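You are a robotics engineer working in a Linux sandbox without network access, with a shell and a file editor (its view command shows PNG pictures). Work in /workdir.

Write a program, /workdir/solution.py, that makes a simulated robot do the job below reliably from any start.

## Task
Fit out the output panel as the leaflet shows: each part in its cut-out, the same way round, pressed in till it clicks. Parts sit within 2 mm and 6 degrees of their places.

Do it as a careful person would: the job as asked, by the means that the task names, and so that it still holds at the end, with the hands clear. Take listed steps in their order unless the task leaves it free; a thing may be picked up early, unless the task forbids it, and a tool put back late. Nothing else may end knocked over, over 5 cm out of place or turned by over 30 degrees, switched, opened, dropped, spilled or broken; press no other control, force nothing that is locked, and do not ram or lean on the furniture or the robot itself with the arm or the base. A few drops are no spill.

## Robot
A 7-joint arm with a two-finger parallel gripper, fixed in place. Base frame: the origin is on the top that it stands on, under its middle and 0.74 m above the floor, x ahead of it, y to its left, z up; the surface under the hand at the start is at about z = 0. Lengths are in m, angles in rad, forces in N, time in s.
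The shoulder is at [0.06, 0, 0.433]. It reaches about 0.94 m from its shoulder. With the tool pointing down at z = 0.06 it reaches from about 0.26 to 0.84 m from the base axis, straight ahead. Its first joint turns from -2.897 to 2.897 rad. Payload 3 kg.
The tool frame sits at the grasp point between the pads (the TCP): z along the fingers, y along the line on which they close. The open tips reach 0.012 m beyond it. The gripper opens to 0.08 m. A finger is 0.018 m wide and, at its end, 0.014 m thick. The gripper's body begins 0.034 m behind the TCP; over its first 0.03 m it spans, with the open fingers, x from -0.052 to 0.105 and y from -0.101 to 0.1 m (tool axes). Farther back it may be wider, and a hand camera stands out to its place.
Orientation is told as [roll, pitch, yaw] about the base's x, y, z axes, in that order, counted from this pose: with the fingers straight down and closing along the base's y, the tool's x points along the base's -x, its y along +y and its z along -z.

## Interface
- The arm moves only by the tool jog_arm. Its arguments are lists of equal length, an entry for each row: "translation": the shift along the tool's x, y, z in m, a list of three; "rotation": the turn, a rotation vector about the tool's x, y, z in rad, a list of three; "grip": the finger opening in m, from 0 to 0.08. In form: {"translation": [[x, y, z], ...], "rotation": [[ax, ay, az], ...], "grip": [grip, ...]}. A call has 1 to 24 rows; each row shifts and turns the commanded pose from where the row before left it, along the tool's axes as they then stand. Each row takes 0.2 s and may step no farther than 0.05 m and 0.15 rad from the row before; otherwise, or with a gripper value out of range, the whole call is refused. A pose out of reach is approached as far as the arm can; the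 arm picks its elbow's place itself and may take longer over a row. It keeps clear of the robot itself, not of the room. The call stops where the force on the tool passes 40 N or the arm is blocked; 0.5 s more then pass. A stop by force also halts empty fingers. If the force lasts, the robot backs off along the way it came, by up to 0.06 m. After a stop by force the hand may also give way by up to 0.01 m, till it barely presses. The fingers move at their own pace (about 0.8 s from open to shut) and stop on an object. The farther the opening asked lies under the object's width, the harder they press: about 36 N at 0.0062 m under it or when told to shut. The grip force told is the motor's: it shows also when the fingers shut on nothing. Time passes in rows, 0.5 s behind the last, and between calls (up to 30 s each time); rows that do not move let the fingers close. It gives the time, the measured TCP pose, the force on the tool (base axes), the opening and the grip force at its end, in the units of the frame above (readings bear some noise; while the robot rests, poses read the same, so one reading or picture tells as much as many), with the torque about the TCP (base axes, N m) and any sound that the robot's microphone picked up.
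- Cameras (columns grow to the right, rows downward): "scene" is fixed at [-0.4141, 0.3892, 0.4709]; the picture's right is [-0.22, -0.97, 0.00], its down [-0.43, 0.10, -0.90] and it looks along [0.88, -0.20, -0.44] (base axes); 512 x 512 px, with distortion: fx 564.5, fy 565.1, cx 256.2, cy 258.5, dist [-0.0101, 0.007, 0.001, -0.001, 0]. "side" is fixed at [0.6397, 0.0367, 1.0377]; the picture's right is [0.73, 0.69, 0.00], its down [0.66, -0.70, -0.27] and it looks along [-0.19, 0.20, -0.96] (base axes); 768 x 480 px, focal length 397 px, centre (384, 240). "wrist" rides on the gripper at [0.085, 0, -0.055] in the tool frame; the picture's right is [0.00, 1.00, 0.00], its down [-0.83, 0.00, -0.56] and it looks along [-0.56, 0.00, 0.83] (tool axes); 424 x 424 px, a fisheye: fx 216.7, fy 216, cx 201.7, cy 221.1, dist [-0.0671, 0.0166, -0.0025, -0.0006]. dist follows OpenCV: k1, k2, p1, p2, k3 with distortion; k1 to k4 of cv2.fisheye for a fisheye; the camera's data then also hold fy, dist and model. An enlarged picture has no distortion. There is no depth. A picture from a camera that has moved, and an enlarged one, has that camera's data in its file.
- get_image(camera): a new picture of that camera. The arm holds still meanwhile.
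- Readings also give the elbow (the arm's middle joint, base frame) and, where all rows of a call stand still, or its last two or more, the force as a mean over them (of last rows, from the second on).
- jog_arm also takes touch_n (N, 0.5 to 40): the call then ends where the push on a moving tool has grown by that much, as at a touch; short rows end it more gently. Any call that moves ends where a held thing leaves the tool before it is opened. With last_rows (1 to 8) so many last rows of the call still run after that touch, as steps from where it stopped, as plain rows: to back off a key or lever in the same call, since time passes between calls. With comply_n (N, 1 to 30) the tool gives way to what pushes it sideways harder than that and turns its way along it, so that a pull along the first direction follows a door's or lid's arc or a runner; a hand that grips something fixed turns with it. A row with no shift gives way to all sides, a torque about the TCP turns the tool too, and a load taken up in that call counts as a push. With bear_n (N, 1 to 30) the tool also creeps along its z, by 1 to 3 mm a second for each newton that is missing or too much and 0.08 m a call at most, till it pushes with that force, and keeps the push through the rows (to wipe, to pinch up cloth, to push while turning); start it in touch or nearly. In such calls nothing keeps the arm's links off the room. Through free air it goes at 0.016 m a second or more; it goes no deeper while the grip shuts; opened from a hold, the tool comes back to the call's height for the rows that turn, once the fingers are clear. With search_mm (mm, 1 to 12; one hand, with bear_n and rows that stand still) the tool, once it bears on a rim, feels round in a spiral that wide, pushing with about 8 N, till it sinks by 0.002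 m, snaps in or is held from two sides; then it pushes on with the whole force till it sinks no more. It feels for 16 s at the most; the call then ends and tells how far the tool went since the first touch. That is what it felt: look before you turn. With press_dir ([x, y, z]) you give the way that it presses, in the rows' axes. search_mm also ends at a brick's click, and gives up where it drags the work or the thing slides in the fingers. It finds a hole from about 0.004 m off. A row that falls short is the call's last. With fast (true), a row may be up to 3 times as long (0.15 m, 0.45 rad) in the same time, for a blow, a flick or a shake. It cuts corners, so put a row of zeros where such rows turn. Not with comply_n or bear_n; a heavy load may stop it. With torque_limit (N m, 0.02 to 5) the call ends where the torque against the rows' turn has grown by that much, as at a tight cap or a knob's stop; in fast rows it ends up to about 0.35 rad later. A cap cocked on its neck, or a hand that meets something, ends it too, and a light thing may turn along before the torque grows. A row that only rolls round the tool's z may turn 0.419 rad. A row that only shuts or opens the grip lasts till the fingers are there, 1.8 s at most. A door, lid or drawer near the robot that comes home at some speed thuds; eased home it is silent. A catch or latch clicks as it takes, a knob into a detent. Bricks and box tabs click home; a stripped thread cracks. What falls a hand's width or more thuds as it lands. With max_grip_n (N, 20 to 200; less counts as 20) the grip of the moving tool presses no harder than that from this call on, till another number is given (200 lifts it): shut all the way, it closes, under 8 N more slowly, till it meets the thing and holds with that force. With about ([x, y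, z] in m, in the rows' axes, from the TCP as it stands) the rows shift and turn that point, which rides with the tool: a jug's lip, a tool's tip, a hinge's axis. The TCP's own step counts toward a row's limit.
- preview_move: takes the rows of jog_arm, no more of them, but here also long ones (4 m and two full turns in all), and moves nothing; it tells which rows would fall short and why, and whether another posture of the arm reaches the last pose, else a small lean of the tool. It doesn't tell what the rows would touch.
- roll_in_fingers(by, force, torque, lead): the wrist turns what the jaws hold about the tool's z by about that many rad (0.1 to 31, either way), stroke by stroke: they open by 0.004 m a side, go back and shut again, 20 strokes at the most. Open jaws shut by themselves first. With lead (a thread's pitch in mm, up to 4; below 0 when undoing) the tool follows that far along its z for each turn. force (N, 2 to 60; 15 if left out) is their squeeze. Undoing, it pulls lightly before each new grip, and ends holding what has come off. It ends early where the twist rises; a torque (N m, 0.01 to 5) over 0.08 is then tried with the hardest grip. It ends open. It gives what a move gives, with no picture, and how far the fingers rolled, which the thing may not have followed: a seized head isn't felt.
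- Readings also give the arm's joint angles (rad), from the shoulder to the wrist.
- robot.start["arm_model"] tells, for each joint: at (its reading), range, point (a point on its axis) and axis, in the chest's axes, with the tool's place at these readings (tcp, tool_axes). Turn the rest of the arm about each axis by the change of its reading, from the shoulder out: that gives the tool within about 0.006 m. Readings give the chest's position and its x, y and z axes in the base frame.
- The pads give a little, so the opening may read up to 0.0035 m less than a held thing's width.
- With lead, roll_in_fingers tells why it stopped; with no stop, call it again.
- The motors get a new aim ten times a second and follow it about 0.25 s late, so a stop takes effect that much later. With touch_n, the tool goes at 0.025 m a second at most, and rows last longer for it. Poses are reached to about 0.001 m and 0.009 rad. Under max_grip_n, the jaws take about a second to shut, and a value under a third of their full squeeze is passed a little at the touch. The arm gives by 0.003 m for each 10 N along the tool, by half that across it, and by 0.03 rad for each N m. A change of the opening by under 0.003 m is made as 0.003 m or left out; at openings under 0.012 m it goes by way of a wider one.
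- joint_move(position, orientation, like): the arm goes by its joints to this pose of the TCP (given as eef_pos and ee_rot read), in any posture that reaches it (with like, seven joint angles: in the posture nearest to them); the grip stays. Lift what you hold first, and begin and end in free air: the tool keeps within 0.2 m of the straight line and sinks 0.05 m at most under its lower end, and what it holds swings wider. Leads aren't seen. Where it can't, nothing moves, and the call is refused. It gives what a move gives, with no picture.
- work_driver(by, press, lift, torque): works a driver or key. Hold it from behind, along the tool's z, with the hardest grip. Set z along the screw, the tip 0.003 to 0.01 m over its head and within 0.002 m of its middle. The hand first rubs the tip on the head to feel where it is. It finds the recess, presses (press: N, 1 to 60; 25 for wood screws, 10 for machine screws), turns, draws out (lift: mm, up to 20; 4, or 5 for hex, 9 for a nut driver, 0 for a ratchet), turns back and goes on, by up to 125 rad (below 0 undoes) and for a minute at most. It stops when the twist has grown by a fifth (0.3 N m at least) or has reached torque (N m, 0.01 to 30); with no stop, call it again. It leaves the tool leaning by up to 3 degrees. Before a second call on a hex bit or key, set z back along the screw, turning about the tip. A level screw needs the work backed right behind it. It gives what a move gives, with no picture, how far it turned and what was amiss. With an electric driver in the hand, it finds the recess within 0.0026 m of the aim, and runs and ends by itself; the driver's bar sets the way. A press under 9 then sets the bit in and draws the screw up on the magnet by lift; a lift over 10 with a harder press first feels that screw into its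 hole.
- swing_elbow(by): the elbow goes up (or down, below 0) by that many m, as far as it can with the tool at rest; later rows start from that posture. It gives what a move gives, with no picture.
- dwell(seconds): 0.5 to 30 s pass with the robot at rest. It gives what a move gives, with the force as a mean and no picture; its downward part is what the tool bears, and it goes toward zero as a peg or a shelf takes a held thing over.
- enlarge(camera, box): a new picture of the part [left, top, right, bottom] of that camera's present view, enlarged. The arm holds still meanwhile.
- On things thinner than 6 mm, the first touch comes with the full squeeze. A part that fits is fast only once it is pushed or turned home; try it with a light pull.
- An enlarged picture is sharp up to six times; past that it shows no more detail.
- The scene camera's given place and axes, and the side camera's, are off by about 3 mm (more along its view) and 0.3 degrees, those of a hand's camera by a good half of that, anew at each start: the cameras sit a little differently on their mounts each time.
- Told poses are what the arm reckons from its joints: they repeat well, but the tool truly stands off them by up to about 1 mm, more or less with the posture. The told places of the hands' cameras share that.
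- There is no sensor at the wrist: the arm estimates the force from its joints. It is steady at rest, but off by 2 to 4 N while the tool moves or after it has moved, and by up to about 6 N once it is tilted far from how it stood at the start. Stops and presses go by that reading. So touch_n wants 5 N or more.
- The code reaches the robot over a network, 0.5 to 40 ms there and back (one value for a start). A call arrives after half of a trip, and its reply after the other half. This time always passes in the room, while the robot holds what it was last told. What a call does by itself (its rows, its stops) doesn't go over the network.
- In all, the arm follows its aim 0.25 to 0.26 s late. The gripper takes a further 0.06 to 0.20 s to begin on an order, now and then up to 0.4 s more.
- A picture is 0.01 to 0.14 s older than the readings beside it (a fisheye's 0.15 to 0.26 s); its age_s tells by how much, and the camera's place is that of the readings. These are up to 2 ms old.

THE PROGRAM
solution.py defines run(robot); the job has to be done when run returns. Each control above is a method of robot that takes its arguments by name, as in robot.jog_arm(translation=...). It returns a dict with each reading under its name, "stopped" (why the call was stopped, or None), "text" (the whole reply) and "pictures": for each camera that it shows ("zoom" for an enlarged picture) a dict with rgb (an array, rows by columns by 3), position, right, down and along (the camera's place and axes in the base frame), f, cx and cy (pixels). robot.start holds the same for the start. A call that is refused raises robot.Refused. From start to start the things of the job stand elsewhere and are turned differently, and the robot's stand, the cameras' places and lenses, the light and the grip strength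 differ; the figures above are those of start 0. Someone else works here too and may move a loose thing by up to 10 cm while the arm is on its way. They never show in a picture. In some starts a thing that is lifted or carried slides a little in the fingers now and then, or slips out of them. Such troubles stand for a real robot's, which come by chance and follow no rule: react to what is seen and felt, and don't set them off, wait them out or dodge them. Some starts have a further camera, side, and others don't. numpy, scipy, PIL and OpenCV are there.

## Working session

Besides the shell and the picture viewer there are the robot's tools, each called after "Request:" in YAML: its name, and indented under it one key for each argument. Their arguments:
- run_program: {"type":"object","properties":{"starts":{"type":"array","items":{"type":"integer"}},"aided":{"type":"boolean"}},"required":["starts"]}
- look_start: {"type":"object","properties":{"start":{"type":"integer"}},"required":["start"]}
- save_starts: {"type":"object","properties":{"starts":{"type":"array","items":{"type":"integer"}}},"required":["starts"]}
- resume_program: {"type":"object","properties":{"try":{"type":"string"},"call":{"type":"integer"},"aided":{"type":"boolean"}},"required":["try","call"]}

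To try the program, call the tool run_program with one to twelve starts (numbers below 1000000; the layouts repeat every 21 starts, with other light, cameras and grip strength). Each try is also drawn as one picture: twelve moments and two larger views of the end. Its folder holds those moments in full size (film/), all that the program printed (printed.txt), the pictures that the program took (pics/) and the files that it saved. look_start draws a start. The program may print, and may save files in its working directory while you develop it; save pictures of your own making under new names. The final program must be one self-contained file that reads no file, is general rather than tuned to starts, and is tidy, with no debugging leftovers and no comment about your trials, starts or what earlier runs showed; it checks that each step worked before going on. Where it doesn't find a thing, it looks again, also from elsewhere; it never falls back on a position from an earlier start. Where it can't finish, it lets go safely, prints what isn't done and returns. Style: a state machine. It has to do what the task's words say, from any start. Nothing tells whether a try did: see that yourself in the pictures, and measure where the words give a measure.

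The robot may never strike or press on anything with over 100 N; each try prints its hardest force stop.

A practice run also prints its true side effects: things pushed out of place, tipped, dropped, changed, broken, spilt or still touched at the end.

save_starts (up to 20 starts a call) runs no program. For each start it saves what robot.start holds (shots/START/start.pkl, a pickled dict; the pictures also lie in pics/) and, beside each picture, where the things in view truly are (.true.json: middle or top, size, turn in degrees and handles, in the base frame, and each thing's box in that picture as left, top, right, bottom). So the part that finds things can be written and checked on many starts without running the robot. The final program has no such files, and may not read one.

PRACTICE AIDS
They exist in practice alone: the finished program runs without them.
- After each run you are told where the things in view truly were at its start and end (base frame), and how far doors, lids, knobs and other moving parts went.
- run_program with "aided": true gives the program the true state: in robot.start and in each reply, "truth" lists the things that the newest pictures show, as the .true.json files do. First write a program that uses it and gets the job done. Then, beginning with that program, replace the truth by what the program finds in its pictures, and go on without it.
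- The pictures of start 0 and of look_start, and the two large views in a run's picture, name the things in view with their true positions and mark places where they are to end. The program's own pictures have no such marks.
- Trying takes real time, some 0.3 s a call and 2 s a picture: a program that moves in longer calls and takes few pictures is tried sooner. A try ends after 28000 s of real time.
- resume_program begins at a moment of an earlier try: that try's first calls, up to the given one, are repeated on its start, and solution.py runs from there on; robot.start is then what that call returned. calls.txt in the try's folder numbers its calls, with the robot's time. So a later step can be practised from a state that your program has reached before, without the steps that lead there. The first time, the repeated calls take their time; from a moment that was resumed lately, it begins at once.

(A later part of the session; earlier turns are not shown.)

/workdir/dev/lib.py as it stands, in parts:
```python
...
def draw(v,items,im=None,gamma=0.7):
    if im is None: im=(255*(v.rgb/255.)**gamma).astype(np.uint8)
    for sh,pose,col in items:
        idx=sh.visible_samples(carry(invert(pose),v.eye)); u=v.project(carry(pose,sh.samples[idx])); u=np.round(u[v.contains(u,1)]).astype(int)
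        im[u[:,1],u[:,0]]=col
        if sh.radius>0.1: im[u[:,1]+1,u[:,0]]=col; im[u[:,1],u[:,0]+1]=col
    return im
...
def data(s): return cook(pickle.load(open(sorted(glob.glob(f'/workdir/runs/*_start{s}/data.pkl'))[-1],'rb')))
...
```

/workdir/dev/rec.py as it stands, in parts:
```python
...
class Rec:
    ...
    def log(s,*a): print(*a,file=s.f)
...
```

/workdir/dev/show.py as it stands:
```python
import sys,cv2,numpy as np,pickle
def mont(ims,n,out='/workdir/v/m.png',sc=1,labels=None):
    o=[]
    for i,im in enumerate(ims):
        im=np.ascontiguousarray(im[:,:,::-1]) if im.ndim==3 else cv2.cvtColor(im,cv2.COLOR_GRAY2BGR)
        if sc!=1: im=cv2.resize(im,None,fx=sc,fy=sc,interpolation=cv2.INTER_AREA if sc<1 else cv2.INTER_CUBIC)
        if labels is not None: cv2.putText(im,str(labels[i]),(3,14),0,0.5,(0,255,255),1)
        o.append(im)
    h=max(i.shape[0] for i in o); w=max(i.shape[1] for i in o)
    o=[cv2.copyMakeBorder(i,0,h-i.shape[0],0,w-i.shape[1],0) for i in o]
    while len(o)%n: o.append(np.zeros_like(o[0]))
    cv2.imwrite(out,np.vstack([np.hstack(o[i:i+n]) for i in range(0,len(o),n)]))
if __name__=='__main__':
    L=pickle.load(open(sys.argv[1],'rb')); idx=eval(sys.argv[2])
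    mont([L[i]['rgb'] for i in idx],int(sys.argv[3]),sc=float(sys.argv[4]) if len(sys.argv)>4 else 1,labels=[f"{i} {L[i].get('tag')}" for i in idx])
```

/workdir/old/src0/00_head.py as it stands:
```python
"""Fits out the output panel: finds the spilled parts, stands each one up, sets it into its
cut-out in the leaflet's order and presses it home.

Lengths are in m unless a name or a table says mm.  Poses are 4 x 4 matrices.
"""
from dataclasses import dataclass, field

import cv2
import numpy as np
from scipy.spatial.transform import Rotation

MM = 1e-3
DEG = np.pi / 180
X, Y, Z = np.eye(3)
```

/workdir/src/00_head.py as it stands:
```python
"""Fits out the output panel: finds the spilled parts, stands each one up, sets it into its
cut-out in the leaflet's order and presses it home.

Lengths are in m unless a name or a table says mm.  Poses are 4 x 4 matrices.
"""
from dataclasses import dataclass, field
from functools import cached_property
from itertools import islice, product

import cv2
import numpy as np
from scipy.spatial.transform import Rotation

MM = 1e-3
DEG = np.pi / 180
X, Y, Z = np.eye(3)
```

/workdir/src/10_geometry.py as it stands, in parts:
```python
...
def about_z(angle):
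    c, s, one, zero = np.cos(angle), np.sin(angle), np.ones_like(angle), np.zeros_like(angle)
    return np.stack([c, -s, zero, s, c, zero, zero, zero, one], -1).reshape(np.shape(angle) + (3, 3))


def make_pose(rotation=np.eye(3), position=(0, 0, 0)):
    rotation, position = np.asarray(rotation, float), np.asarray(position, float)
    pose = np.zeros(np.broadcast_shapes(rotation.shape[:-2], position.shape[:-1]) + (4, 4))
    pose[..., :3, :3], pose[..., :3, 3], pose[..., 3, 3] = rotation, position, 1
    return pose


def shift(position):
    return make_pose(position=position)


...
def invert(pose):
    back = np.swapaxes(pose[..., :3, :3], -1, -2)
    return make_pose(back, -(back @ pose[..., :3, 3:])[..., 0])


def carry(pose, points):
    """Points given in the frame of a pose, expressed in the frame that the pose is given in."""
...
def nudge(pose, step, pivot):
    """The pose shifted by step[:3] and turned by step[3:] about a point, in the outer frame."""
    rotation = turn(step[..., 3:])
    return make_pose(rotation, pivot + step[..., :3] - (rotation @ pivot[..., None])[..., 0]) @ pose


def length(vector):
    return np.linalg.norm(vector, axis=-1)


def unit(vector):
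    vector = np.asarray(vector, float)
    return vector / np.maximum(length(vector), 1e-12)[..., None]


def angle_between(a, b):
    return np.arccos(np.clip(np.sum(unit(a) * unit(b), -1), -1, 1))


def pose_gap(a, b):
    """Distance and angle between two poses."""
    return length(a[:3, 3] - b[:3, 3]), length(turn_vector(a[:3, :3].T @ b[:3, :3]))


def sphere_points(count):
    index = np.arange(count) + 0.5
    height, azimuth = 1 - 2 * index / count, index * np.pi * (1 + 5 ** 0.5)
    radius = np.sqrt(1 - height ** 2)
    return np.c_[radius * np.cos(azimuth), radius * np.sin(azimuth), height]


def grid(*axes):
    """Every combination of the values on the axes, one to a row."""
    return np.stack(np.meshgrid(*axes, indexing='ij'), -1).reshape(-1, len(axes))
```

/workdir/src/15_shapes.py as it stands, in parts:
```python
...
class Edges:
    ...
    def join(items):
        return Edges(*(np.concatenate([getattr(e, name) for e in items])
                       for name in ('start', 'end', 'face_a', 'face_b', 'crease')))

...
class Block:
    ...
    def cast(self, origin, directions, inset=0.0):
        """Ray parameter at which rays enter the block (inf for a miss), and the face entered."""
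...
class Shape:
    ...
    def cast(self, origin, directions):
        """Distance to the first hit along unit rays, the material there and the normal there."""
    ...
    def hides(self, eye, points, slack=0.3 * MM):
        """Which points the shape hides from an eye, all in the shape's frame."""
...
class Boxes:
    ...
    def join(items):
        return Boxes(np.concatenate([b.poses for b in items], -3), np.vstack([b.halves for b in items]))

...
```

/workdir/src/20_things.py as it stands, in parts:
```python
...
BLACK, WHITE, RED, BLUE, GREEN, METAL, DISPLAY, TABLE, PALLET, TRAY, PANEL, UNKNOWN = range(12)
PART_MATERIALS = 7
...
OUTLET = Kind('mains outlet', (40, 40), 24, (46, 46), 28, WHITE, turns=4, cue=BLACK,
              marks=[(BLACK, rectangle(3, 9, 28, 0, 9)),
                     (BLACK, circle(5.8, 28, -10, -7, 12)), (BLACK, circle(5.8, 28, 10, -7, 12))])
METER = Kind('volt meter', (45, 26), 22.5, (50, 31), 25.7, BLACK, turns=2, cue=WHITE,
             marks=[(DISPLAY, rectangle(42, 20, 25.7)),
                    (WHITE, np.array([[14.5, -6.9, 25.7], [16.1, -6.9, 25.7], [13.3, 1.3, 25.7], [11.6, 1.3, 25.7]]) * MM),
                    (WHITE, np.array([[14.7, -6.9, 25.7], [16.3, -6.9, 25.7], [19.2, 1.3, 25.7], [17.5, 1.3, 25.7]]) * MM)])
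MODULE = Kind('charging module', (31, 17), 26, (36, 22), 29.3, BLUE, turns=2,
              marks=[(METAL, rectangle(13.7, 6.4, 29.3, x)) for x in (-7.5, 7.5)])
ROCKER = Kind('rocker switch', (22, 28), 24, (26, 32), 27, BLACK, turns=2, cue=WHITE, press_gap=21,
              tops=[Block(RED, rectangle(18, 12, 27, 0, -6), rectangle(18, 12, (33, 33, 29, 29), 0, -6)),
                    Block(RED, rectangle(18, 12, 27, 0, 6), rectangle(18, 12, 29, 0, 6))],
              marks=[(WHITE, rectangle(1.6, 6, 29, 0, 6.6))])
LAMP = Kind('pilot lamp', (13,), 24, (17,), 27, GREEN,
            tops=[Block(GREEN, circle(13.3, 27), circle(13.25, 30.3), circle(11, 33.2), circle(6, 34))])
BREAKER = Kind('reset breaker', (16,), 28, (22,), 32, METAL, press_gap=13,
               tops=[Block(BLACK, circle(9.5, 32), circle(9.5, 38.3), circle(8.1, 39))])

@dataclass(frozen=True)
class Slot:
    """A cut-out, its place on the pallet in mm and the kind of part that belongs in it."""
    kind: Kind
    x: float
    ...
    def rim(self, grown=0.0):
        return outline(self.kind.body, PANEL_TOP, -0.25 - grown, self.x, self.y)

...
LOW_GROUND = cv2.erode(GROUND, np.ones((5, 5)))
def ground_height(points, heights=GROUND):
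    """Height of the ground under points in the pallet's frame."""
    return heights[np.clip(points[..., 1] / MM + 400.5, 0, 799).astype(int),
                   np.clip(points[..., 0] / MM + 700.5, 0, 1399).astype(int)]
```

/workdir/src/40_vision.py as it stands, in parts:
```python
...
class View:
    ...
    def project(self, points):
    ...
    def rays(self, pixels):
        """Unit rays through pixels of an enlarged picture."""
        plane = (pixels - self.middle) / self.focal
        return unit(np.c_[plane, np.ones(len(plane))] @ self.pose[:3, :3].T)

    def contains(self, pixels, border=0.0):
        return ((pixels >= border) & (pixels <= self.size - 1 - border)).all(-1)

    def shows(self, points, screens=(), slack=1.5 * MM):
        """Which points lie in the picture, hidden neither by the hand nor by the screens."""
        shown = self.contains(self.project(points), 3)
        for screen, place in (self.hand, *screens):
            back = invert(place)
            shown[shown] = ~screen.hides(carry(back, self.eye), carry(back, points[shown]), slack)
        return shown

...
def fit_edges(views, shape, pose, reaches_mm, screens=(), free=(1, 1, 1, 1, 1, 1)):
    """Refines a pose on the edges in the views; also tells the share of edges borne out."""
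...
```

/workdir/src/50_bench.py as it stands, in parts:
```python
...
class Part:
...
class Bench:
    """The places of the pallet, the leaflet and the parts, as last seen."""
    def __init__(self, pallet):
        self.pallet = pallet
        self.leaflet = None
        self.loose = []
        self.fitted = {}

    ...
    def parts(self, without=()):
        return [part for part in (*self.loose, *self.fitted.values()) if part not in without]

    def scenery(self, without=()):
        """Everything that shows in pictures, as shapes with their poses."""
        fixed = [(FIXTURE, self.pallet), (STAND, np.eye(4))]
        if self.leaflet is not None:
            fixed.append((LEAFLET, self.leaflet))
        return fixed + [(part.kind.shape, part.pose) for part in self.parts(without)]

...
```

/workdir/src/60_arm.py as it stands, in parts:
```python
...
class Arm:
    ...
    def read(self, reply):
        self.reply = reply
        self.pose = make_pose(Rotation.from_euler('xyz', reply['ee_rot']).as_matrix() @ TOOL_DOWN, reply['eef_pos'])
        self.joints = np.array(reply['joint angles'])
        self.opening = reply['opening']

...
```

View /workdir/v/m.png

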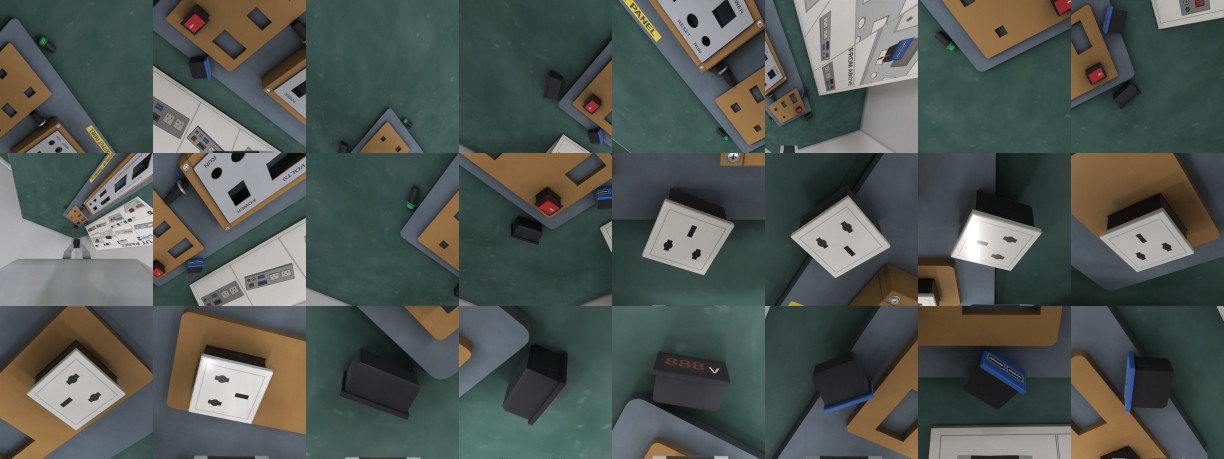

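```bash
cd /workdir; for d in runs/011_*; do echo -n "$d "; stat -c '%y' $d/solution.py $d/log.txt | cut -c12-19 | tr '\n' ' '; echo; done | head -12
cat > dev/c1.py <<'E'
from lib import *
SETS=[1,2,3,4]+list(range(6,22))
def bench_of(D):
    b=Bench(D['pallet']); b.leaflet=D['leaflet']; return b
def render(v,items,n=106):
    px=(grid(np.arange(n),np.arange(n))[:,::-1]+0.5)*v.size/n-0.5
    r=v.rays(px); dep=np.full(len(r),np.inf); mat=np.full(len(r),UNKNOWN); nz=np.zeros(len(r))
    for sh,pose in items:
        bk=invert(pose); d,m,nn=sh.cast(carry(bk,v.eye),r@bk[:3,:3].T); k=d<dep; dep[k]=d[k]; mat[k]=m[k]; nz[k]=(nn@pose[2,:3])[k]
    return dep.reshape(n,n),mat.reshape(n,n),nz.reshape(n,n)
if __name__=='__main__':
  for s in SETS:
    D=data(s); b=bench_of(D); out={m:[] for m in (TABLE,PALLET,TRAY,PANEL)}
    for v in D['L']+D['R']+[v for t,V in D['parts'] for v in V]:
        dep,mat,nz=render(v,b.scenery()+[v.hand]); im=np.log(cv2.resize(v.rgb,(106,106),interpolation=cv2.INTER_AREA)+8.)
        for m in out:
            k=(mat==m)&(nz>0.9)
            if k.sum()>500: out[m].append(np.median(im[k],0))
    txt=''
    for m in out:
        a=np.array(out[m]); f=np.c_[a.mean(1),a[:,0]-a[:,1],a[:,2]-a[:,1]]
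        txt+=' | '+' '.join(f'{x:5.2f}±{y:.2f}' for x,y in zip(np.median(f,0),f.std(0)))
    print(f'{s:2d}',txt)
E
cd dev; time python3 c1.py
```

```text
runs/011_start10 03:23:33 03:25:48 
runs/011_start11 03:23:45 03:25:54 
runs/011_start13 03:23:45 03:25:54 
runs/011_start14 03:23:33 03:25:43 
runs/011_start15 03:23:22 03:25:34 
runs/011_start16 03:23:32 03:25:25 
runs/011_start17 03:23:22 03:25:29 
runs/011_start18 03:23:21 03:25:34 
runs/011_start19 03:23:33 03:25:49 
runs/011_start20 03:23:43 03:26:01 
runs/011_start5 03:23:22 03:23:25 
 1  |  4.23±0.14 -0.28±0.02 -0.09±0.01 |  4.49±0.12 -0.07±0.02  0.04±0.02 |  4.62±0.06  0.27±0.01 -0.46±0.01 |  5.12±0.06  0.01±0.01  0.00±0.01
 2  |  4.34±0.16 -0.28±0.03 -0.12±0.01 |  4.56±0.11 -0.08±0.01  0.02±0.02 |  4.65±0.09  0.26±0.01 -0.48±0.03 |  5.21±0.07 -0.01±0.00 -0.02±0.00
 3  |  4.40±0.10 -0.27±0.02 -0.08±0.01 |  4.61±0.10 -0.06±0.01  0.06±0.02 |  4.83±0.09  0.28±0.01 -0.43±0.02 |  5.23±0.06  0.02±0.00  0.01±0.00
 4  |  4.30±0.15 -0.28±0.02 -0.06±0.01 |  4.53±0.17 -0.08±0.01  0.08±0.02 |  4.64±0.12  0.26±0.01 -0.41±0.02 |  5.13±0.08 -0.01±0.00  0.03±0.00
 6  |  4.41±0.14 -0.22±0.02 -0.09±0.01 |  4.54±0.15 -0.01±0.02  0.04±0.02 |  4.75±0.13  0.31±0.01 -0.45±0.02 |  5.17±0.11  0.05±0.00  0.00±0.00
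 7  |  4.28±0.18 -0.29±0.05 -0.07±0.02 |  4.43±0.14 -0.08±0.02  0.07±0.02 |  4.58±0.12  0.26±0.02 -0.43±0.03 |  5.06±0.09 -0.01±0.00  0.03±0.00
 8  |  4.49±0.12 -0.27±0.02 -0.10±0.01 |  4.68±0.12 -0.06±0.01  0.04±0.02 |  4.79±0.12  0.28±0.01 -0.45±0.02 |  5.29±0.09  0.01±0.01  0.00±0.01
 9  |  4.43±0.15 -0.30±0.02 -0.10±0.01 |  4.58±0.15 -0.09±0.02  0.03±0.02 |  4.76±0.13  0.24±0.01 -0.46±0.02 |  5.24±0.09 -0.02±0.01 -0.00±0.00
10  |  4.52±0.16 -0.27±0.02 -0.13±0.01 |  4.72±0.16 -0.06±0.01  0.01±0.02 |  4.85±0.12  0.27±0.02 -0.48±0.03 |  5.31±0.09  0.00±0.00 -0.03±0.00
11  |  4.36±0.22 -0.24±0.03 -0.17±0.01 |  4.52±0.22 -0.02±0.02 -0.03±0.03 |  4.65±0.13  0.31±0.01 -0.54±0.02 |  5.18±0.09  0.04±0.00 -0.06±0.01
12  |  4.49±0.15 -0.32±0.02 -0.03±0.01 |  4.66±0.18 -0.11±0.02  0.11±0.02 |  4.81±0.11  0.22±0.01 -0.38±0.02 |  5.29±0.14 -0.04±0.00  0.06±0.00
13  |  4.40±0.15 -0.26±0.02 -0.10±0.01 |  4.63±0.13 -0.05±0.01  0.03±0.02 |  4.78±0.11  0.28±0.01 -0.47±0.02 |  5.21±0.09  0.02±0.00 -0.01±0.00
14  |  4.34±0.15 -0.23±0.04 -0.08±0.01 |  4.54±0.18 -0.01±0.01  0.06±0.02 |  4.67±0.12  0.33±0.01 -0.44±0.02 |  5.20±0.04  0.06±0.00  0.01±0.00
15  |  4.34±0.14 -0.27±0.02 -0.10±0.01 |  4.58±0.16 -0.05±0.03  0.03±0.03 |  4.65±0.12  0.28±0.01 -0.45±0.02 |  5.28±0.08  0.01±0.00 -0.01±0.01
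16  |  4.26±0.17 -0.31±0.03 -0.07±0.01 |  4.44±0.18 -0.10±0.02  0.07±0.01 |  4.63±0.12  0.23±0.01 -0.42±0.02 |  5.03±0.11 -0.03±0.01  0.02±0.01
17  |  4.11±0.20 -0.34±0.05 -0.05±0.01 |  4.40±0.11 -0.13±0.01  0.10±0.01 |  4.52±0.10  0.22±0.01 -0.40±0.03 |  5.04±0.05 -0.06±0.00  0.05±0.00
18  |  4.33±0.18 -0.26±0.02 -0.12±0.01 |  4.44±0.13 -0.04±0.02  0.01±0.02 |  4.58±0.11  0.30±0.03 -0.48±0.04 |  5.09±0.07  0.02±0.01 -0.02±0.01
19  |  4.26±0.17 -0.29±0.02 -0.09±0.01 |  4.49±0.16 -0.09±0.01  0.06±0.03 |  4.63±0.15  0.26±0.02 -0.44±0.02 |  5.17±0.12 -0.02±0.00  0.01±0.00
20  |  4.33±0.14 -0.27±0.02 -0.09±0.01 |  4.52±0.22 -0.06±0.02  0.05±0.03 |  4.65±0.14  0.28±0.01 -0.45±0.03 |  5.12±0.12  0.01±0.00  0.01±0.00
21  |  4.32±0.13 -0.30±0.03 -0.06±0.01 |  4.63±0.15 -0.09±0.01  0.07±0.03 |  4.64±0.16  0.25±0.05 -0.41±0.04 |  5.19±0.06 -0.03±0.00  0.04±0.00
real	0m14.009s
user	0m13.575s
sys	0m0.572s
```

```bash
cd /workdir/dev; cat > c2.py <<'E'
from c1 import *
KINDS=[OUTLET,METER,MODULE,ROCKER,LAMP,BREAKER]; BYNAME={k.name:k for k in KINDS}
def white_of(D,b):
    px=[]
    for v in D['cal']:
        dep,mat,nz=render(v,b.scenery()+[v.hand]); px.append(cv2.resize(v.rgb,(106,106),interpolation=cv2.INTER_AREA)[(mat==PANEL)&(nz>.9)])
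    return np.median(np.vstack(px),0)
if __name__=='__main__':
  S={m:[] for m in range(12)}; cnt={}
  for s in SETS:
    D=data(s); b=bench_of(D); w=white_of(D,b); parts=[]
    for t,V in D['parts']:
        k=BYNAME[t['name']]; cnt.setdefault(k.name,[]).append(t['tilt'])
        if t['tilt']<2:
            p=make_pose(about_z(t['yaw']*DEG),np.array(t['centre'])-k.shape.middle[2]*Z)
            p2,sup=fit_edges(V,k.shape,p,(2,1.5,1,0.7),b.scenery()); print(s,k.name,round(sup,2),np.round((p2-p)[:3,3]*1e3,1),round(pose_gap(p,p2)[1]/DEG,1))
            for v in V:
                dep,mat,nz=render(v,b.scenery()+[v.hand,(k.shape,p2)]); im=cv2.resize(v.rgb.astype(np.float32),(106,106),interpolation=cv2.INTER_AREA)/w
                for m in range(11):
                    e=cv2.erode((mat==m).astype(np.uint8),np.ones((3,3)))>0
                    S[m].append(im[e])
  for k in cnt: print(k,sorted(cnt[k]))
  pickle.dump({m:np.vstack(x) for m,x in S.items() if x},open('/tmp/col.pkl','wb'))
E
time python3 c2.py | awk 'NR%3==0 || /\[.*,.*\]/'; python3 -c "
import matplotlib; print(matplotlib.__version__)"
```

```text
1 rocker switch 0.69 [ 0.2 -0.7 -0.2] 0.3
2 volt meter 0.53 [ 0.4  0.8 -0.7] 1.4
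4 mains outlet 0.91 [ 0.4 -0.4 -0.1] 0.2
6 mains outlet 0.81 [ 0.2  0.3 -0.7] 0.4
7 volt meter 0.63 [-0.9  0.5 -0.2] 1.2
9 mains outlet 0.86 [ 0.2 -0.1  0. ] 0.6
10 mains outlet 0.86 [-0.2  0.1 -0.1] 0.3
11 volt meter 0.65 [-0.4  0.3  1.5] 0.9
13 mains outlet 0.77 [ 0.2 -0.   0.2] 0.1
14 mains outlet 0.9 [ 0.1 -1.5 -0.3] 0.3
15 mains outlet 0.87 [ 1.2 -0.2 -0.7] 0.4
16 mains outlet 0.76 [ 0.2 -0.8 -0.3] 0.6
17 mains outlet 0.9 [ 0.3 -0.2  0.2] 0.1
18 mains outlet 0.88 [-0.1 -0.4 -0.5] 0.3
19 mains outlet 0.92 [-0.2  0.   0.5] 0.4
20 mains outlet 0.9 [-0.3 -0.1  0.9] 0.1
mains outlet [0, 0, 0, 0, 0, 0, 0, 0, 0, 0, 0, 0, 0, 0, 0, 0, 0, 0, 0, 0, 0, 0, 0, 0, 0, 0, 0, 0, 0, 0, 0, 25, 25, 26, 31, 40, 82, 82, 82, 82]
volt meter [0, 0, 0, 0, 0, 0, 0, 0, 0, 0, 0, 0, 27, 32, 33, 38, 83, 83, 83, 83]
charging module [48, 48, 81, 81, 84, 84, 84, 84, 84, 84, 84, 90, 90, 95, 180, 180, 180, 180, 180, 180]
rocker switch [0, 0, 0, 0, 0, 0, 0, 39, 72, 85, 85, 85, 85, 85, 85, 85, 85, 132, 171, 171]
reset breaker [53, 53, 53, 81, 84, 84, 84, 84, 84, 84, 84, 84, 84, 84, 84, 84, 84, 84, 84, 128]
pilot lamp [49, 49, 50, 80, 85, 85, 85, 85, 85, 85, 85, 85, 85, 85, 85, 85, 85, 85, 85, 85]
real	0m7.426s
user	0m9.211s
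sys	0m0.242s
Traceback (most recent call last):
  File "<string>", line 2, in <module>
    import matplotlib; print(matplotlib.__version__)
    ^^^^^^^^^^^^^^^^^
ModuleNotFoundError: No module named 'matplotlib'
```

```bash
cd /workdir/dev; cat > c3.py <<'E'
from lib import *
NAMES='BLACK WHITE RED BLUE GREEN METAL DISPLAY TABLE PALLET TRAY PANEL'.split()
S=pickle.load(open('/tmp/col.pkl','rb')); ims=[]; L=[]
for m,x in S.items():
    if len(x)<20: continue
    t=np.log(x+0.05); f=np.c_[t.mean(1),t[:,0]-t[:,1],t[:,2]-t[:,1]]
    print(NAMES[m],len(x),*[np.percentile(f[:,i],(1,10,50,90,99)).round(2) for i in range(3)])
    row=[]
    for a,b,ra,rb in((0,1,(-3,.7),(-1.3,1.3)),(0,2,(-3,.7),(-1.3,1.3))):
        H=np.histogram2d(f[:,b],f[:,a],(200,200),(rb,ra))[0]; H=np.log1p(H/H.max()*2000); im=cv2.applyColorMap((H/H.max()*255).astype(np.uint8)[::-1].copy(),cv2.COLORMAP_INFERNO)[...,::-1].copy()
        im[100]=np.maximum(im[100],70)
        for z in(-2,-1,0): c=int((z+3)/3.7*200); im[:,c]=np.maximum(im[:,c],70)
        row.append(im)
    ims.append(np.vstack(row)); L.append(NAMES[m])
mont(ims,6,labels=L)
E
python3 c3.py
```

```text
BLACK 53741 [-2.31 -2.01 -1.6  -1.14 -0.82] [-0.11 -0.05  0.02  0.1   0.18] [-0.19 -0.08 -0.    0.03  0.06]
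WHITE 143901 [-0.38  0.01  0.22  0.42  0.5 ] [-0.01  0.01  0.02  0.03  0.04] [-0.08 -0.06 -0.04 -0.02  0.01]
RED 6682 [-1.74 -1.01 -0.63 -0.41 -0.07] [0.35 0.79 0.95 1.45 1.99] [-0.05 -0.03 -0.01  0.02  0.11]
DISPLAY 19669 [-1.49 -1.3  -0.98 -0.62 -0.38] [0.11 0.14 0.26 0.47 0.51] [-0.03 -0.01  0.01  0.03  0.05]
TABLE 408158 [-1.93 -1.34 -0.82 -0.55 -0.43] [-0.35 -0.31 -0.27 -0.23 -0.01] [-0.15 -0.12 -0.1  -0.07 -0.02]
PALLET 452469 [-1.7  -1.12 -0.64 -0.38 -0.22] [-0.11 -0.09 -0.07 -0.05  0.22] [-0.38  0.02  0.04  0.06  0.07]
TRAY 296897 [-1.52 -0.9  -0.51 -0.29 -0.15] [0.09 0.25 0.27 0.29 0.29] [-0.51 -0.49 -0.46 -0.41 -0.12]
PANEL 16034 [-0.74 -0.16 -0.02  0.15  0.29] [-0.01 -0.01 -0.    0.01  0.05] [-0.05 -0.01 -0.    0.01  0.01]
```

View /workdir/v/m.png

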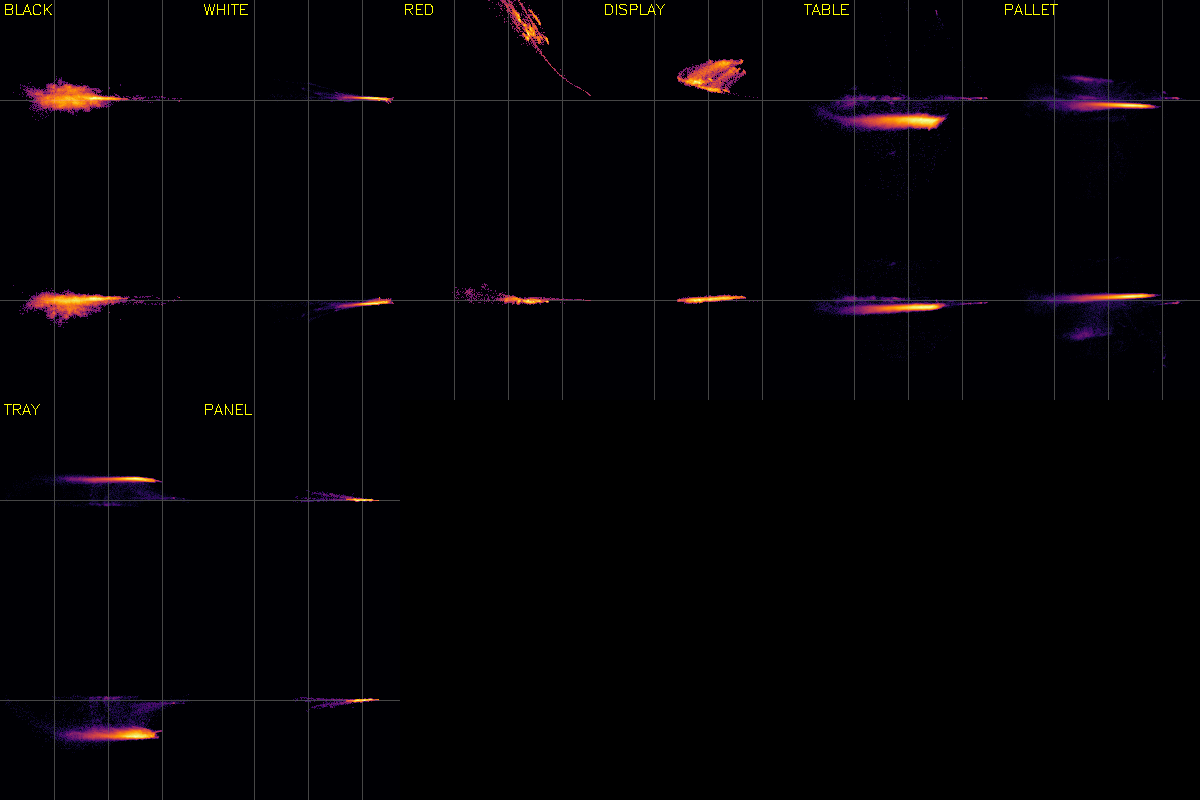

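```bash
cd /workdir; cat > src/55_recognition.py <<'E'
# ---------------------------------------------------------------------------------------------
# Telling the parts by their colours and shapes
# ---------------------------------------------------------------------------------------------

# Middle and spread of brightness, red over green and blue over green: logarithms against the panel.
COLOURS = [(BLACK, -1.60, 0.33, 0.02, 0.040, -0.01, 0.035), (BLACK, -1.05, 0.28, 0.02, 0.018, 0.00, 0.015),
           (WHITE, 0.20, 0.22, 0.02, 0.015, -0.04, 0.020),
           (RED, -0.70, 0.35, 1.00, 0.350, -0.01, 0.050),
           (BLUE, -0.80, 0.35, -0.60, 0.250, 0.55, 0.150),
           (GREEN, -0.90, 0.35, -0.95, 0.300, -0.60, 0.200),
           (METAL, -0.40, 0.50, 0.00, 0.030, 0.00, 0.030),
           (DISPLAY, -1.00, 0.30, 0.28, 0.130, 0.01, 0.025),
           (TABLE, -0.85, 0.35, -0.27, 0.040, -0.10, 0.025),
           (PALLET, -0.70, 0.35, -0.07, 0.018, 0.04, 0.018),
           (TRAY, -0.55, 0.32, 0.27, 0.025, -0.46, 0.045),
           (PANEL, -0.05, 0.18, 0.00, 0.010, 0.00, 0.012)]
RASTER = 140
SIGHT_LINES = sphere_points(300)


def render(view, scenery, depth=None, material=None):
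    """Distance and material of what a view should show, on the raster; may add to earlier ones."""
    rays = view.rays((grid(np.arange(RASTER), np.arange(RASTER))[:, ::-1] + 0.5) * view.size / RASTER - 0.5)
    depth = np.full(len(rays), np.inf) if depth is None else depth.copy()
    material = np.full(len(rays), UNKNOWN) if material is None else material.copy()
    for shape, pose in scenery:
        back = invert(pose)
        distance, found, _ = shape.cast(carry(back, view.eye), rays @ back[:3, :3].T)
        nearer = distance < depth
        depth[nearer], material[nearer] = distance[nearer], found[nearer]
    return depth, material


def coarse_picture(view):
    return cv2.resize(view.rgb.astype(np.float32), (RASTER, RASTER), interpolation=cv2.INTER_AREA).reshape(-1, 3)


def panel_colour(views, bench):
    return np.median(np.vstack([coarse_picture(view)[render(view, [*bench.scenery(), view.hand])[1] == PANEL]
                                for view in views]), 0)


class Evidence:
    """How far each pixel of a view speaks for each of the parts' materials against what is known."""

    def __init__(self, view, bench):
        self.view = view
        value = coarse_picture(view) / bench.white + 0.05
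        red, green, blue = np.log(value).T
        features = np.array([(red + green + blue) / 3, red - green, blue - green])
        self.likelihood = np.zeros((UNKNOWN, RASTER * RASTER), np.float32)
        for material, *numbers in COLOURS:
            middle, spread = np.reshape(numbers, (3, 2, 1)).transpose(1, 0, 2)
            spread = np.hypot(spread, 0.005 / value.min(1))
            self.likelihood[material] += (1 + np.sum(((features - middle) / spread) ** 2, 0) / 6) ** -4.5 / spread.prod(0)
        self.fixed = render(view, [*bench.scenery(without=bench.parts()), view.hand])
        scale = RASTER / view.size[0]
        lens = np.array([[view.focal[0], 0, view.middle[0] + 0.5], [0, view.focal[1], view.middle[1] + 0.5], [0, 0, 1 / scale]])
        self.projection = scale * lens @ invert(view.pose)[:3]
        self.weigh(bench.parts())

    def weigh(self, parts):
        """Sets the scores, taking these parts as known."""
        self.depth, expected = render(self.view, [(p.kind.shape, p.pose) for p in parts], *self.fixed)
        cell = self.view.size[0] / RASTER / self.view.focal[0] * np.median(np.minimum(self.depth, 1))
        patch = np.ones((2 * int(np.ceil(1.5 * MM / cell)) + 1,) * 2, np.uint8)
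        about = np.array([cv2.dilate((expected == m).astype(np.uint8).reshape(RASTER, RASTER), patch).ravel()
                          for m in range(UNKNOWN + 1)])
        about[[TABLE, TRAY]] = 1
        known = (self.likelihood * about[:UNKNOWN]).max(0)
        own = self.likelihood[:PART_MATERIALS]
        best = own.max(0)
        scores = (own - known - 0.3 * (best - own)) / (best + known + 15)
        scores[:, about[UNKNOWN] > 0] = np.minimum(scores[:, about[UNKNOWN] > 0], 0) * 0.5
        scores[:, expected == UNKNOWN] = 0
        self.scores = np.pad(scores.reshape(-1, RASTER, RASTER), ((0, 0), (1, 1), (1, 1))).reshape(PART_MATERIALS, -1)
        self.depth = np.pad(self.depth.reshape(RASTER, RASTER), 1).ravel().astype(np.float32)

    def cells(self, poses, points):
        """Index of the raster cell for points (3 x m) at each pose; cells outside lie on a blank rim."""
        matrix = (self.projection @ poses).astype(np.float32)
        u, v, w = np.moveaxis(matrix[..., :3] @ points + matrix[..., 3:], -2, 0)
        w = np.maximum(w, 1e-3)
        return (np.clip(v / w + 1, 0, RASTER + 1).astype(np.int32) * (RASTER + 2)
                + np.clip(u / w + 1, 0, RASTER + 1).astype(np.int32))


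class Skin:
    """Points spread over a shape, and the area that each stands for along each line of sight."""

    def __init__(self, shape, count):
        size = np.ptp(shape.corners, axis=0)
        area = 2 * np.sum(size * np.roll(size, 1)) / count
        points, materials, normals = [], [], []
        for axis, sign in product(range(3), (1, -1)):
            share = int(round(np.prod(size) / size[axis] / area))
            spread = np.c_[np.full(share, sign), (np.arange(share) + 0.5) / share - 0.5,
                           (np.arange(share) * 0.618034 + 0.3) % 1 - 0.5]
            origins = shape.middle + np.roll(spread, axis, 1) * size
            directions = np.tile(-sign * np.eye(3)[axis], (share, 1))
            depth, material, normal = shape.cast(origins, directions)
            keep = np.isfinite(depth) & (np.abs(normal).argmax(1) == axis)
            points.append(origins[keep] + directions[keep] * depth[keep, None])
            materials.append(material[keep])
            normals.append(normal[keep] / np.abs(normal[keep, axis, None]))
        points, self.materials, normals = (np.concatenate(a) for a in (points, materials, normals))
        hidden = np.array([shape.hides(shape.middle + line, points) for line in SIGHT_LINES])
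        self.areas = (np.maximum(SIGHT_LINES @ normals.T, 0) * ~hidden * area / MM ** 2).astype(np.float32)
        self.points = points.T.astype(np.float32)
        self.middle = shape.middle

    def agreement(self, poses, evidence):
        """For each pose, the area in mm2 that a view bears out on average, and the area it shows."""
        borne_out = shown = 0
        for item in evidence:
            towards = item.view.eye - carry(poses, self.middle)
            sight = np.einsum('ni,nij->nj', unit(towards), poses[:, :3, :3])
            distance = length(towards)[:, None] - (sight @ (self.points - self.middle[:, None])) - 4 * MM
            cells = item.cells(poses, self.points)
            areas = self.areas[(sight @ SIGHT_LINES.T).argmax(1)] * (distance < item.depth[cells])
            borne_out = borne_out + np.einsum('nm,nm->n', areas, item.scores[self.materials, cells])
            shown = shown + areas.sum(1)
        return borne_out / len(evidence), shown / len(evidence)


@cache
def skin_of(kind, count):
    return Skin(kind.shape, count)


def unrest(poses, kind, pallet):
    """How far poses sink into the ground, or float over it, in mm."""
    on_pallet = invert(pallet) @ poses
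    points = carry(on_pallet, skin_of(kind, 60).points.T)
    sunk = (ground_height(points, LOW_GROUND) - points[..., 2]).max(1)
    return np.maximum(sunk / MM - 1, 0) + 0.3 * np.maximum(-sunk / MM - 6, 0)


def search_poses(kind, seed, evidence, pallet, rng):
    """The few poses of a kind of part near a point that best fit the colours in the views."""
    middle = kind.shape.middle

    def merit(poses, count):
        return skin_of(kind, count).agreement(poses, evidence)[0] * (1 - 0.03 * np.minimum(unrest(poses, kind, pallet), 25))

    def climb(poses, rounds, count):
        for keep, reach in rounds:
            poses = poses[np.argsort(-merit(poses, count))[:keep]]
            steps = rng.normal(size=(len(poses), 16, 6)) * np.repeat([reach * MM, 1.4 * reach * MM / kind.shape.radius], 3)
            steps *= rng.random(steps.shape) < 0.6
            steps[:, 0] = 0
            tried = nudge(poses[:, None], steps, carry(poses, middle)[:, None])
            poses = tried[np.arange(len(poses)), merit(tried.reshape(-1, 4, 4), count).reshape(-1, 16).argmax(1)]
        return poses[np.argsort(-merit(poses, count))]

    count = 300 if kind.round else 900
    turns = Rotation.random(count, random_state=rng).as_matrix()
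    poses = make_pose(turns, seed + rng.normal(size=(count, 3)) * 3 * MM) @ shift(-middle)
    poses = climb(poses, ((30, 4), (24, 3), (16, 3), (12, 2), (8, 2), (6, 1.5), (4, 1)), 150)
    flips = shift(middle) @ make_pose(Rotation.create_group('O').as_matrix()) @ shift(-middle)
    poses = np.concatenate([poses[0] @ flips, poses[1:]])
    return climb(poses, ((14, 1.5), (12, 1.5), (10, 1), (8, 1), (8, 0.7), (8, 0.5)), 400)


def find_seeds(evidence, bench, low, high):
    """Points between two corners (on the pallet, mm) where the views agree on something unknown."""
    axes = [np.arange(a, b, 3) for a, b in zip(low, high)]
    points = grid(*axes) * MM
    free = points[:, 2] > ground_height(points) + 2 * MM
    points = carry(bench.pallet, points)
    votes = {}
    for item in evidence:
        cells = item.cells(np.eye(4), points.T.astype(np.float32))
        seen = length(points - item.view.eye) < item.depth[cells]
        vote = np.where(seen, item.scores.max(0)[cells], np.nan)
        place = tuple(np.round(item.view.eye, 2))
        votes[place] = np.fmax(votes.get(place, vote), vote)
    votes = np.nan_to_num(np.array(list(votes.values())))
    solid = free & (np.sum(votes > 0.3, 0) >= 2) & (votes.min(0) > -0.3)
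    density = gaussian_filter(solid.reshape([len(a) for a in axes]).astype(np.float32), 2.0, mode='constant')
    peaks = (density == maximum_filter(density, 9)) & (density > 0.12)
    seeds = []
    for index in sorted(np.flatnonzero(peaks), key=lambda i: -density.flat[i]):
        seed = points[index]
        for _ in range(3):
            seed = points[solid & (length(points - seed) < 20 * MM)].mean(0)
        if all(length(seed - other) > 15 * MM for other in seeds):
            seeds.append(seed)
    return seeds


def best_views(evidence, point):
    """Of the views from each place, the one that has a point most nearly in its middle."""
    chosen = {}
    for item in sorted(evidence, key=lambda e: angle_between(e.view.pose[:3, 2], point - e.view.eye)):
        if item.view.contains(item.view.project(point), 10):
            chosen.setdefault(tuple(np.round(item.view.eye, 2)), item)
    return list(chosen.values())
E
python3 - <<'E'
import re
p='/workdir/src/00_head.py'; s=open(p).read()
s=s.replace('from functools import cached_property','from functools import cache, cached_property').replace('from scipy.spatial.transform','from scipy.ndimage import gaussian_filter, maximum_filter\nfrom scipy.spatial.transform')
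open(p,'w').write(s)
p='/workdir/src/50_bench.py'; s=open(p).read()
s=s.replace("        self.leaflet = None\n","        self.leaflet = None\n        self.white = None\n")
open(p,'w').write(s)
p='/workdir/src/20_things.py'; s=open(p).read()
s=s.replace("\n\n\n@dataclass(frozen=True)","\nKINDS = [OUTLET, METER, MODULE, ROCKER, LAMP, BREAKER]\n\n\n@dataclass(frozen=True)")
open(p,'w').write(s)
E
cat >> dev/lib.py <<'E'
SETS=[1,2,3,4]+list(range(6,22)); BYNAME={k.name:k for k in KINDS}
def bench_of(D):
    b=Bench(D['pallet']); b.leaflet=D['leaflet']; b.white=panel_colour(D['cal'],b); return b
def evim(e):
    s=e.scores.max(0).reshape(RASTER+2,-1)[1:-1,1:-1]; m=e.scores.argmax(0).reshape(RASTER+2,-1)[1:-1,1:-1]
    col=np.array([[255,0,255],[255,255,255],[255,0,0],[0,90,255],[0,255,0],[255,255,0],[255,140,0]])
    im=np.where(s[...,None]>0,col[m]*s[...,None]+70*(1-s[...,None]),70*(1+s[...,None]))
    return cv2.resize(im.astype(np.uint8),tuple(e.view.size),interpolation=cv2.INTER_NEAREST)
E
cat > dev/r1.py <<'E'
from lib import *
s=int(sys.argv[1]); D=data(s); b=bench_of(D); ims=[]
for t,V in D['parts']:
    t0=time.time(); E=[Evidence(v,b) for v in V]
    for e in E: ims+=[draw(e.view,[]),evim(e)]
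print(time.time()-t0)
mont(ims,12,sc=0.3)
E
cd dev; python3 r1.py 4
```

```text
0.11880731582641602
```

View /workdir/v/m.png

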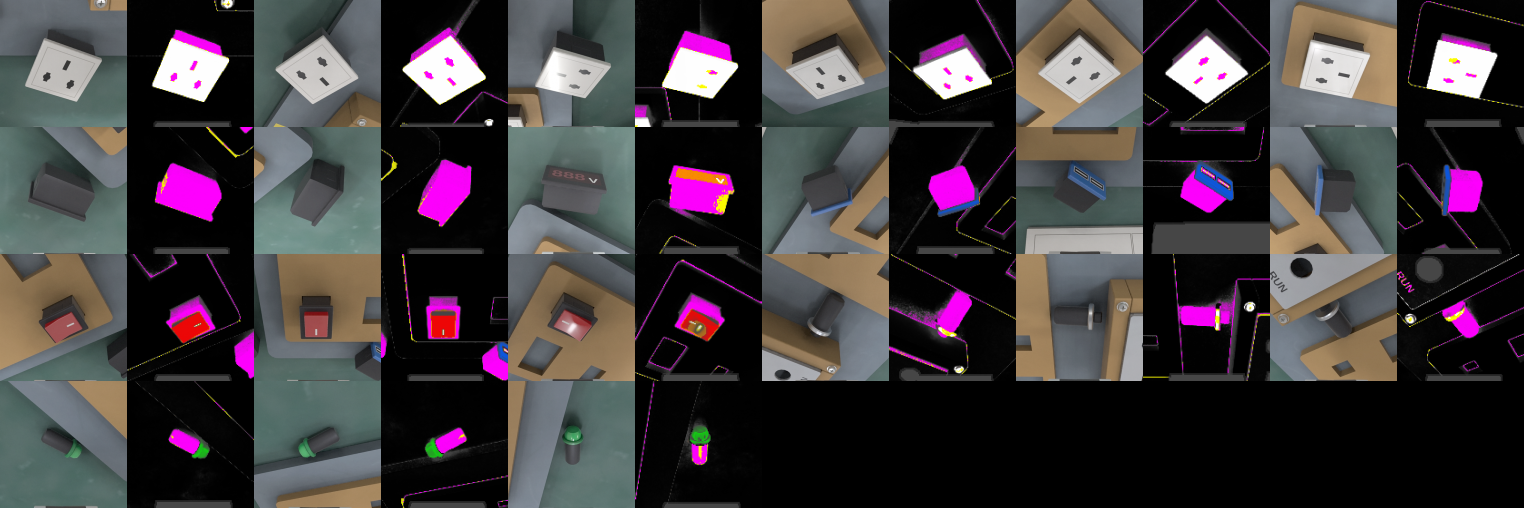

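```bash
cd /workdir; python3 - <<'E'
p='/workdir/src/55_recognition.py'; s=open(p).read()
s=s.replace("""        scores[:, expected == UNKNOWN] = 0
        self.scores = np.pad(scores.reshape(-1, RASTER, RASTER), ((0, 0), (1, 1), (1, 1))).reshape(PART_MATERIALS, -1)
""","""        scores[:, expected == UNKNOWN] = 0
        scores = scores.reshape(-1, RASTER, RASTER)
        scores = np.minimum(scores, cv2.morphologyEx(scores.max(0), cv2.MORPH_OPEN, np.ones((3, 3))))
        self.scores = np.pad(scores, ((0, 0), (1, 1), (1, 1))).reshape(PART_MATERIALS, -1)
""")
open(p,'w').write(s)
E
cat > dev/r2.py <<'E'
from lib import *
rng=np.random.default_rng(0); R={}
for s in eval(sys.argv[1]):
    D=data(s); b=bench_of(D); ims=[]; R[s]=[]
    for t,V in D['parts']:
        k=BYNAME[t['name']]; t0=time.time(); E=[Evidence(v,b) for v in V]; c=np.array(t['centre']); cp=carry(invert(b.pallet),c)/MM
        t1=time.time(); seeds=find_seeds(E,b,(cp[0]-45,cp[1]-45,3),(cp[0]+45,cp[1]+45,75)); t2=time.time()
        seed=min(seeds,key=lambda x:length(x-c)) if seeds else c
        P=search_poses(k,seed,E,b.pallet,rng); t3=time.time(); out=[]
        for p in P[:3]:
            p2,sup=fit_edges(V,k.shape,p,(2,1.5,1,0.7),b.scenery()); a,sh=skin_of(k,400).agreement(p2[None],E); out.append((sup,a[0]/sh[0],p2,a[0]))
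        t4=time.time(); sup,ag,p,a=max(out,key=lambda o:o[0]+o[1]); tilt=angle_between(p[:3,2],Z)/DEG; err=(carry(p,k.shape.middle)-c)/MM
        R[s].append(p); bad=length(err)>2.5 or abs(tilt-t['tilt'])>4
        if bad or len(sys.argv)>2: print(s,k.name[:9].ljust(9),len(seeds),f'seed {length(seed-c)/MM:4.1f} sup {sup:.2f} ag {ag:.2f} area {a:4.0f} tilt {tilt:3.0f}/{t["tilt"]:3d} err',err.round(1),f'unrest {unrest(p[None],k,b.pallet)[0]:.1f} t {t1-t0:.2f} {t2-t1:.2f} {t3-t2:.2f} {t4-t3:.2f}','BAD' if bad else '')
pickle.dump(R,open('/tmp/poses.pkl','wb'))
E
cd dev; export OMP_NUM_THREADS=1 OPENBLAS_NUM_THREADS=1; python3 r2.py [4] v; time python3 r2.py SETS
```

```text
4 mains out 1 seed  8.5 sup 0.83 ag 0.91 area 2082 tilt   0/  0 err [ 0.   0.1 -0.1] unrest 0.0 t 0.12 0.00 0.12 0.09 
4 mains out 1 seed 11.7 sup 0.91 ag 0.77 area 1725 tilt   0/  0 err [ 0.4 -0.4 -0.1] unrest 0.0 t 0.13 0.00 0.03 0.09 
4 volt mete 1 seed  5.2 sup 0.68 ag 0.88 area 1433 tilt  82/ 83 err [-0.1 -0.5  0.3] unrest 0.0 t 0.11 0.00 0.12 0.09 
4 charging  1 seed  3.6 sup 0.84 ag 0.76 area  895 tilt  83/ 84 err [ 0.7 -0.2 -0.2] unrest 0.0 t 0.11 0.00 0.12 0.08 
4 rocker sw 1 seed  4.7 sup 0.76 ag 0.53 area  542 tilt   0/  0 err [ 0.5 -0.9 -0.7] unrest 0.0 t 0.11 0.00 0.15 0.09 
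4 reset bre 1 seed  0.9 sup 0.80 ag 0.75 area  447 tilt  83/ 84 err [ 0.1 -0.2 -0.9] unrest 0.0 t 0.11 0.00 0.16 0.07 
4 pilot lam 1 seed  1.3 sup 0.77 ag 0.68 area  291 tilt  86/ 85 err [-0.3 -0.3 -0.7] unrest 0.0 t 0.10 0.00 0.16 0.07 
real	0m35.689s
user	0m35.215s
sys	0m0.412s
```

```bash
cd /workdir/dev; export OMP_NUM_THREADS=1 OPENBLAS_NUM_THREADS=1; cat > c4.py <<'E'
from lib import *
R=pickle.load(open('/tmp/poses.pkl','rb')); S={m:[] for m in range(12)}
for s in SETS:
    D=data(s); b=bench_of(D); b.loose=[Part(BYNAME[t['name']],p) for (t,V),p in zip(D['parts'],R[s])]
    for (t,V),part in zip(D['parts'],b.loose):
        for v in V:
            dep,mat=render(v,b.scenery()+[v.hand]); im=coarse_picture(v)/b.white
            if part.kind in (OUTLET,ROCKER,METER) and t['tilt']>2: mat[mat<7]=UNKNOWN
            for m in range(11):
                e=cv2.erode((mat==m).astype(np.uint8).reshape(RASTER,RASTER),np.ones((3,3))).ravel()>0
                S[m].append(im[e][::1 if m<7 else 7])
S={m:np.vstack(x) for m,x in S.items() if x}; pickle.dump(S,open('/tmp/col.pkl','wb'))
NAMES='BLACK WHITE RED BLUE GREEN METAL DISPLAY TABLE PALLET TRAY PANEL'.split()
for m,n in enumerate((2,1,2,2,2,1,1,1,1,1,1)):
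    val=S[m][:: max(1,len(S[m])//40000)]+0.05; t=np.log(val); f=np.c_[t.mean(1),t[:,0]-t[:,1],t[:,2]-t[:,1]]; nz=(0.005/val.min(1))[:,None]
    key=f[:,0]; qs=np.percentile(key,np.linspace(0,100,n+1)); mu=np.array([np.median(f[(key>=a)&(key<=b)],0) for a,b in zip(qs,qs[1:])]); sd=np.tile(f.std(0),(n,1))*.7; pi=np.ones(n)/n
    for it in range(40):
        sp=np.hypot(sd[:,None],nz); d2=(((f-mu[:,None])/sp)**2).sum(2); L=pi[:,None]*(1+d2/6)**-4.5/sp.prod(2); r=L/L.sum(0); w=r*9/(6+d2)
        mu=(w[...,None]*f/sp**2).sum(1)/(w[...,None]/sp**2).sum(1); sd=np.maximum(sd*np.sqrt((w[...,None]*((f-mu[:,None])/sp)**2).sum(1)/r.sum(1)[:,None]),0.005); pi=r.mean(1)
    for i in range(n): print(NAMES[m],round(pi[i],2),np.c_[mu[i],sd[i]].ravel().round(3))
E
python3 c4.py; python3 c3.py >/dev/null
```

```text
BLACK 0.39 [-1.781  0.22   0.003  0.043 -0.01   0.023]
BLACK 0.61 [-1.264  0.174  0.019  0.005  0.016  0.005]
WHITE 1.0 [ 0.204  0.137  0.023  0.006 -0.041  0.01 ]
RED 0.24 [-1.106  0.279  1.457  0.234  0.016  0.029]
RED 0.76 [-0.611  0.134  0.933  0.115 -0.015  0.007]
BLUE 0.47 [-1.052  0.202 -0.567  0.126  0.518  0.036]
BLUE 0.53 [-0.535  0.133 -0.422  0.079  0.491  0.044]
GREEN 0.34 [-1.097  0.299 -1.143  0.142 -0.677  0.041]
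GREEN 0.66 [-0.687  0.214 -0.767  0.099 -0.544  0.057]
METAL 1.0 [-0.417  0.433 -0.002  0.053 -0.019  0.029]
DISPLAY 1.0 [-1.035  0.237  0.269  0.101  0.012  0.005]
TABLE 1.0 [-0.8    0.199 -0.276  0.026 -0.096  0.008]
PALLET 1.0 [-0.614  0.241 -0.074  0.005  0.051  0.007]
TRAY 1.0 [-0.509  0.203  0.273  0.005 -0.461  0.021]
PANEL 1.0 [-0.032  0.121 -0.001  0.005 -0.001  0.005]
```

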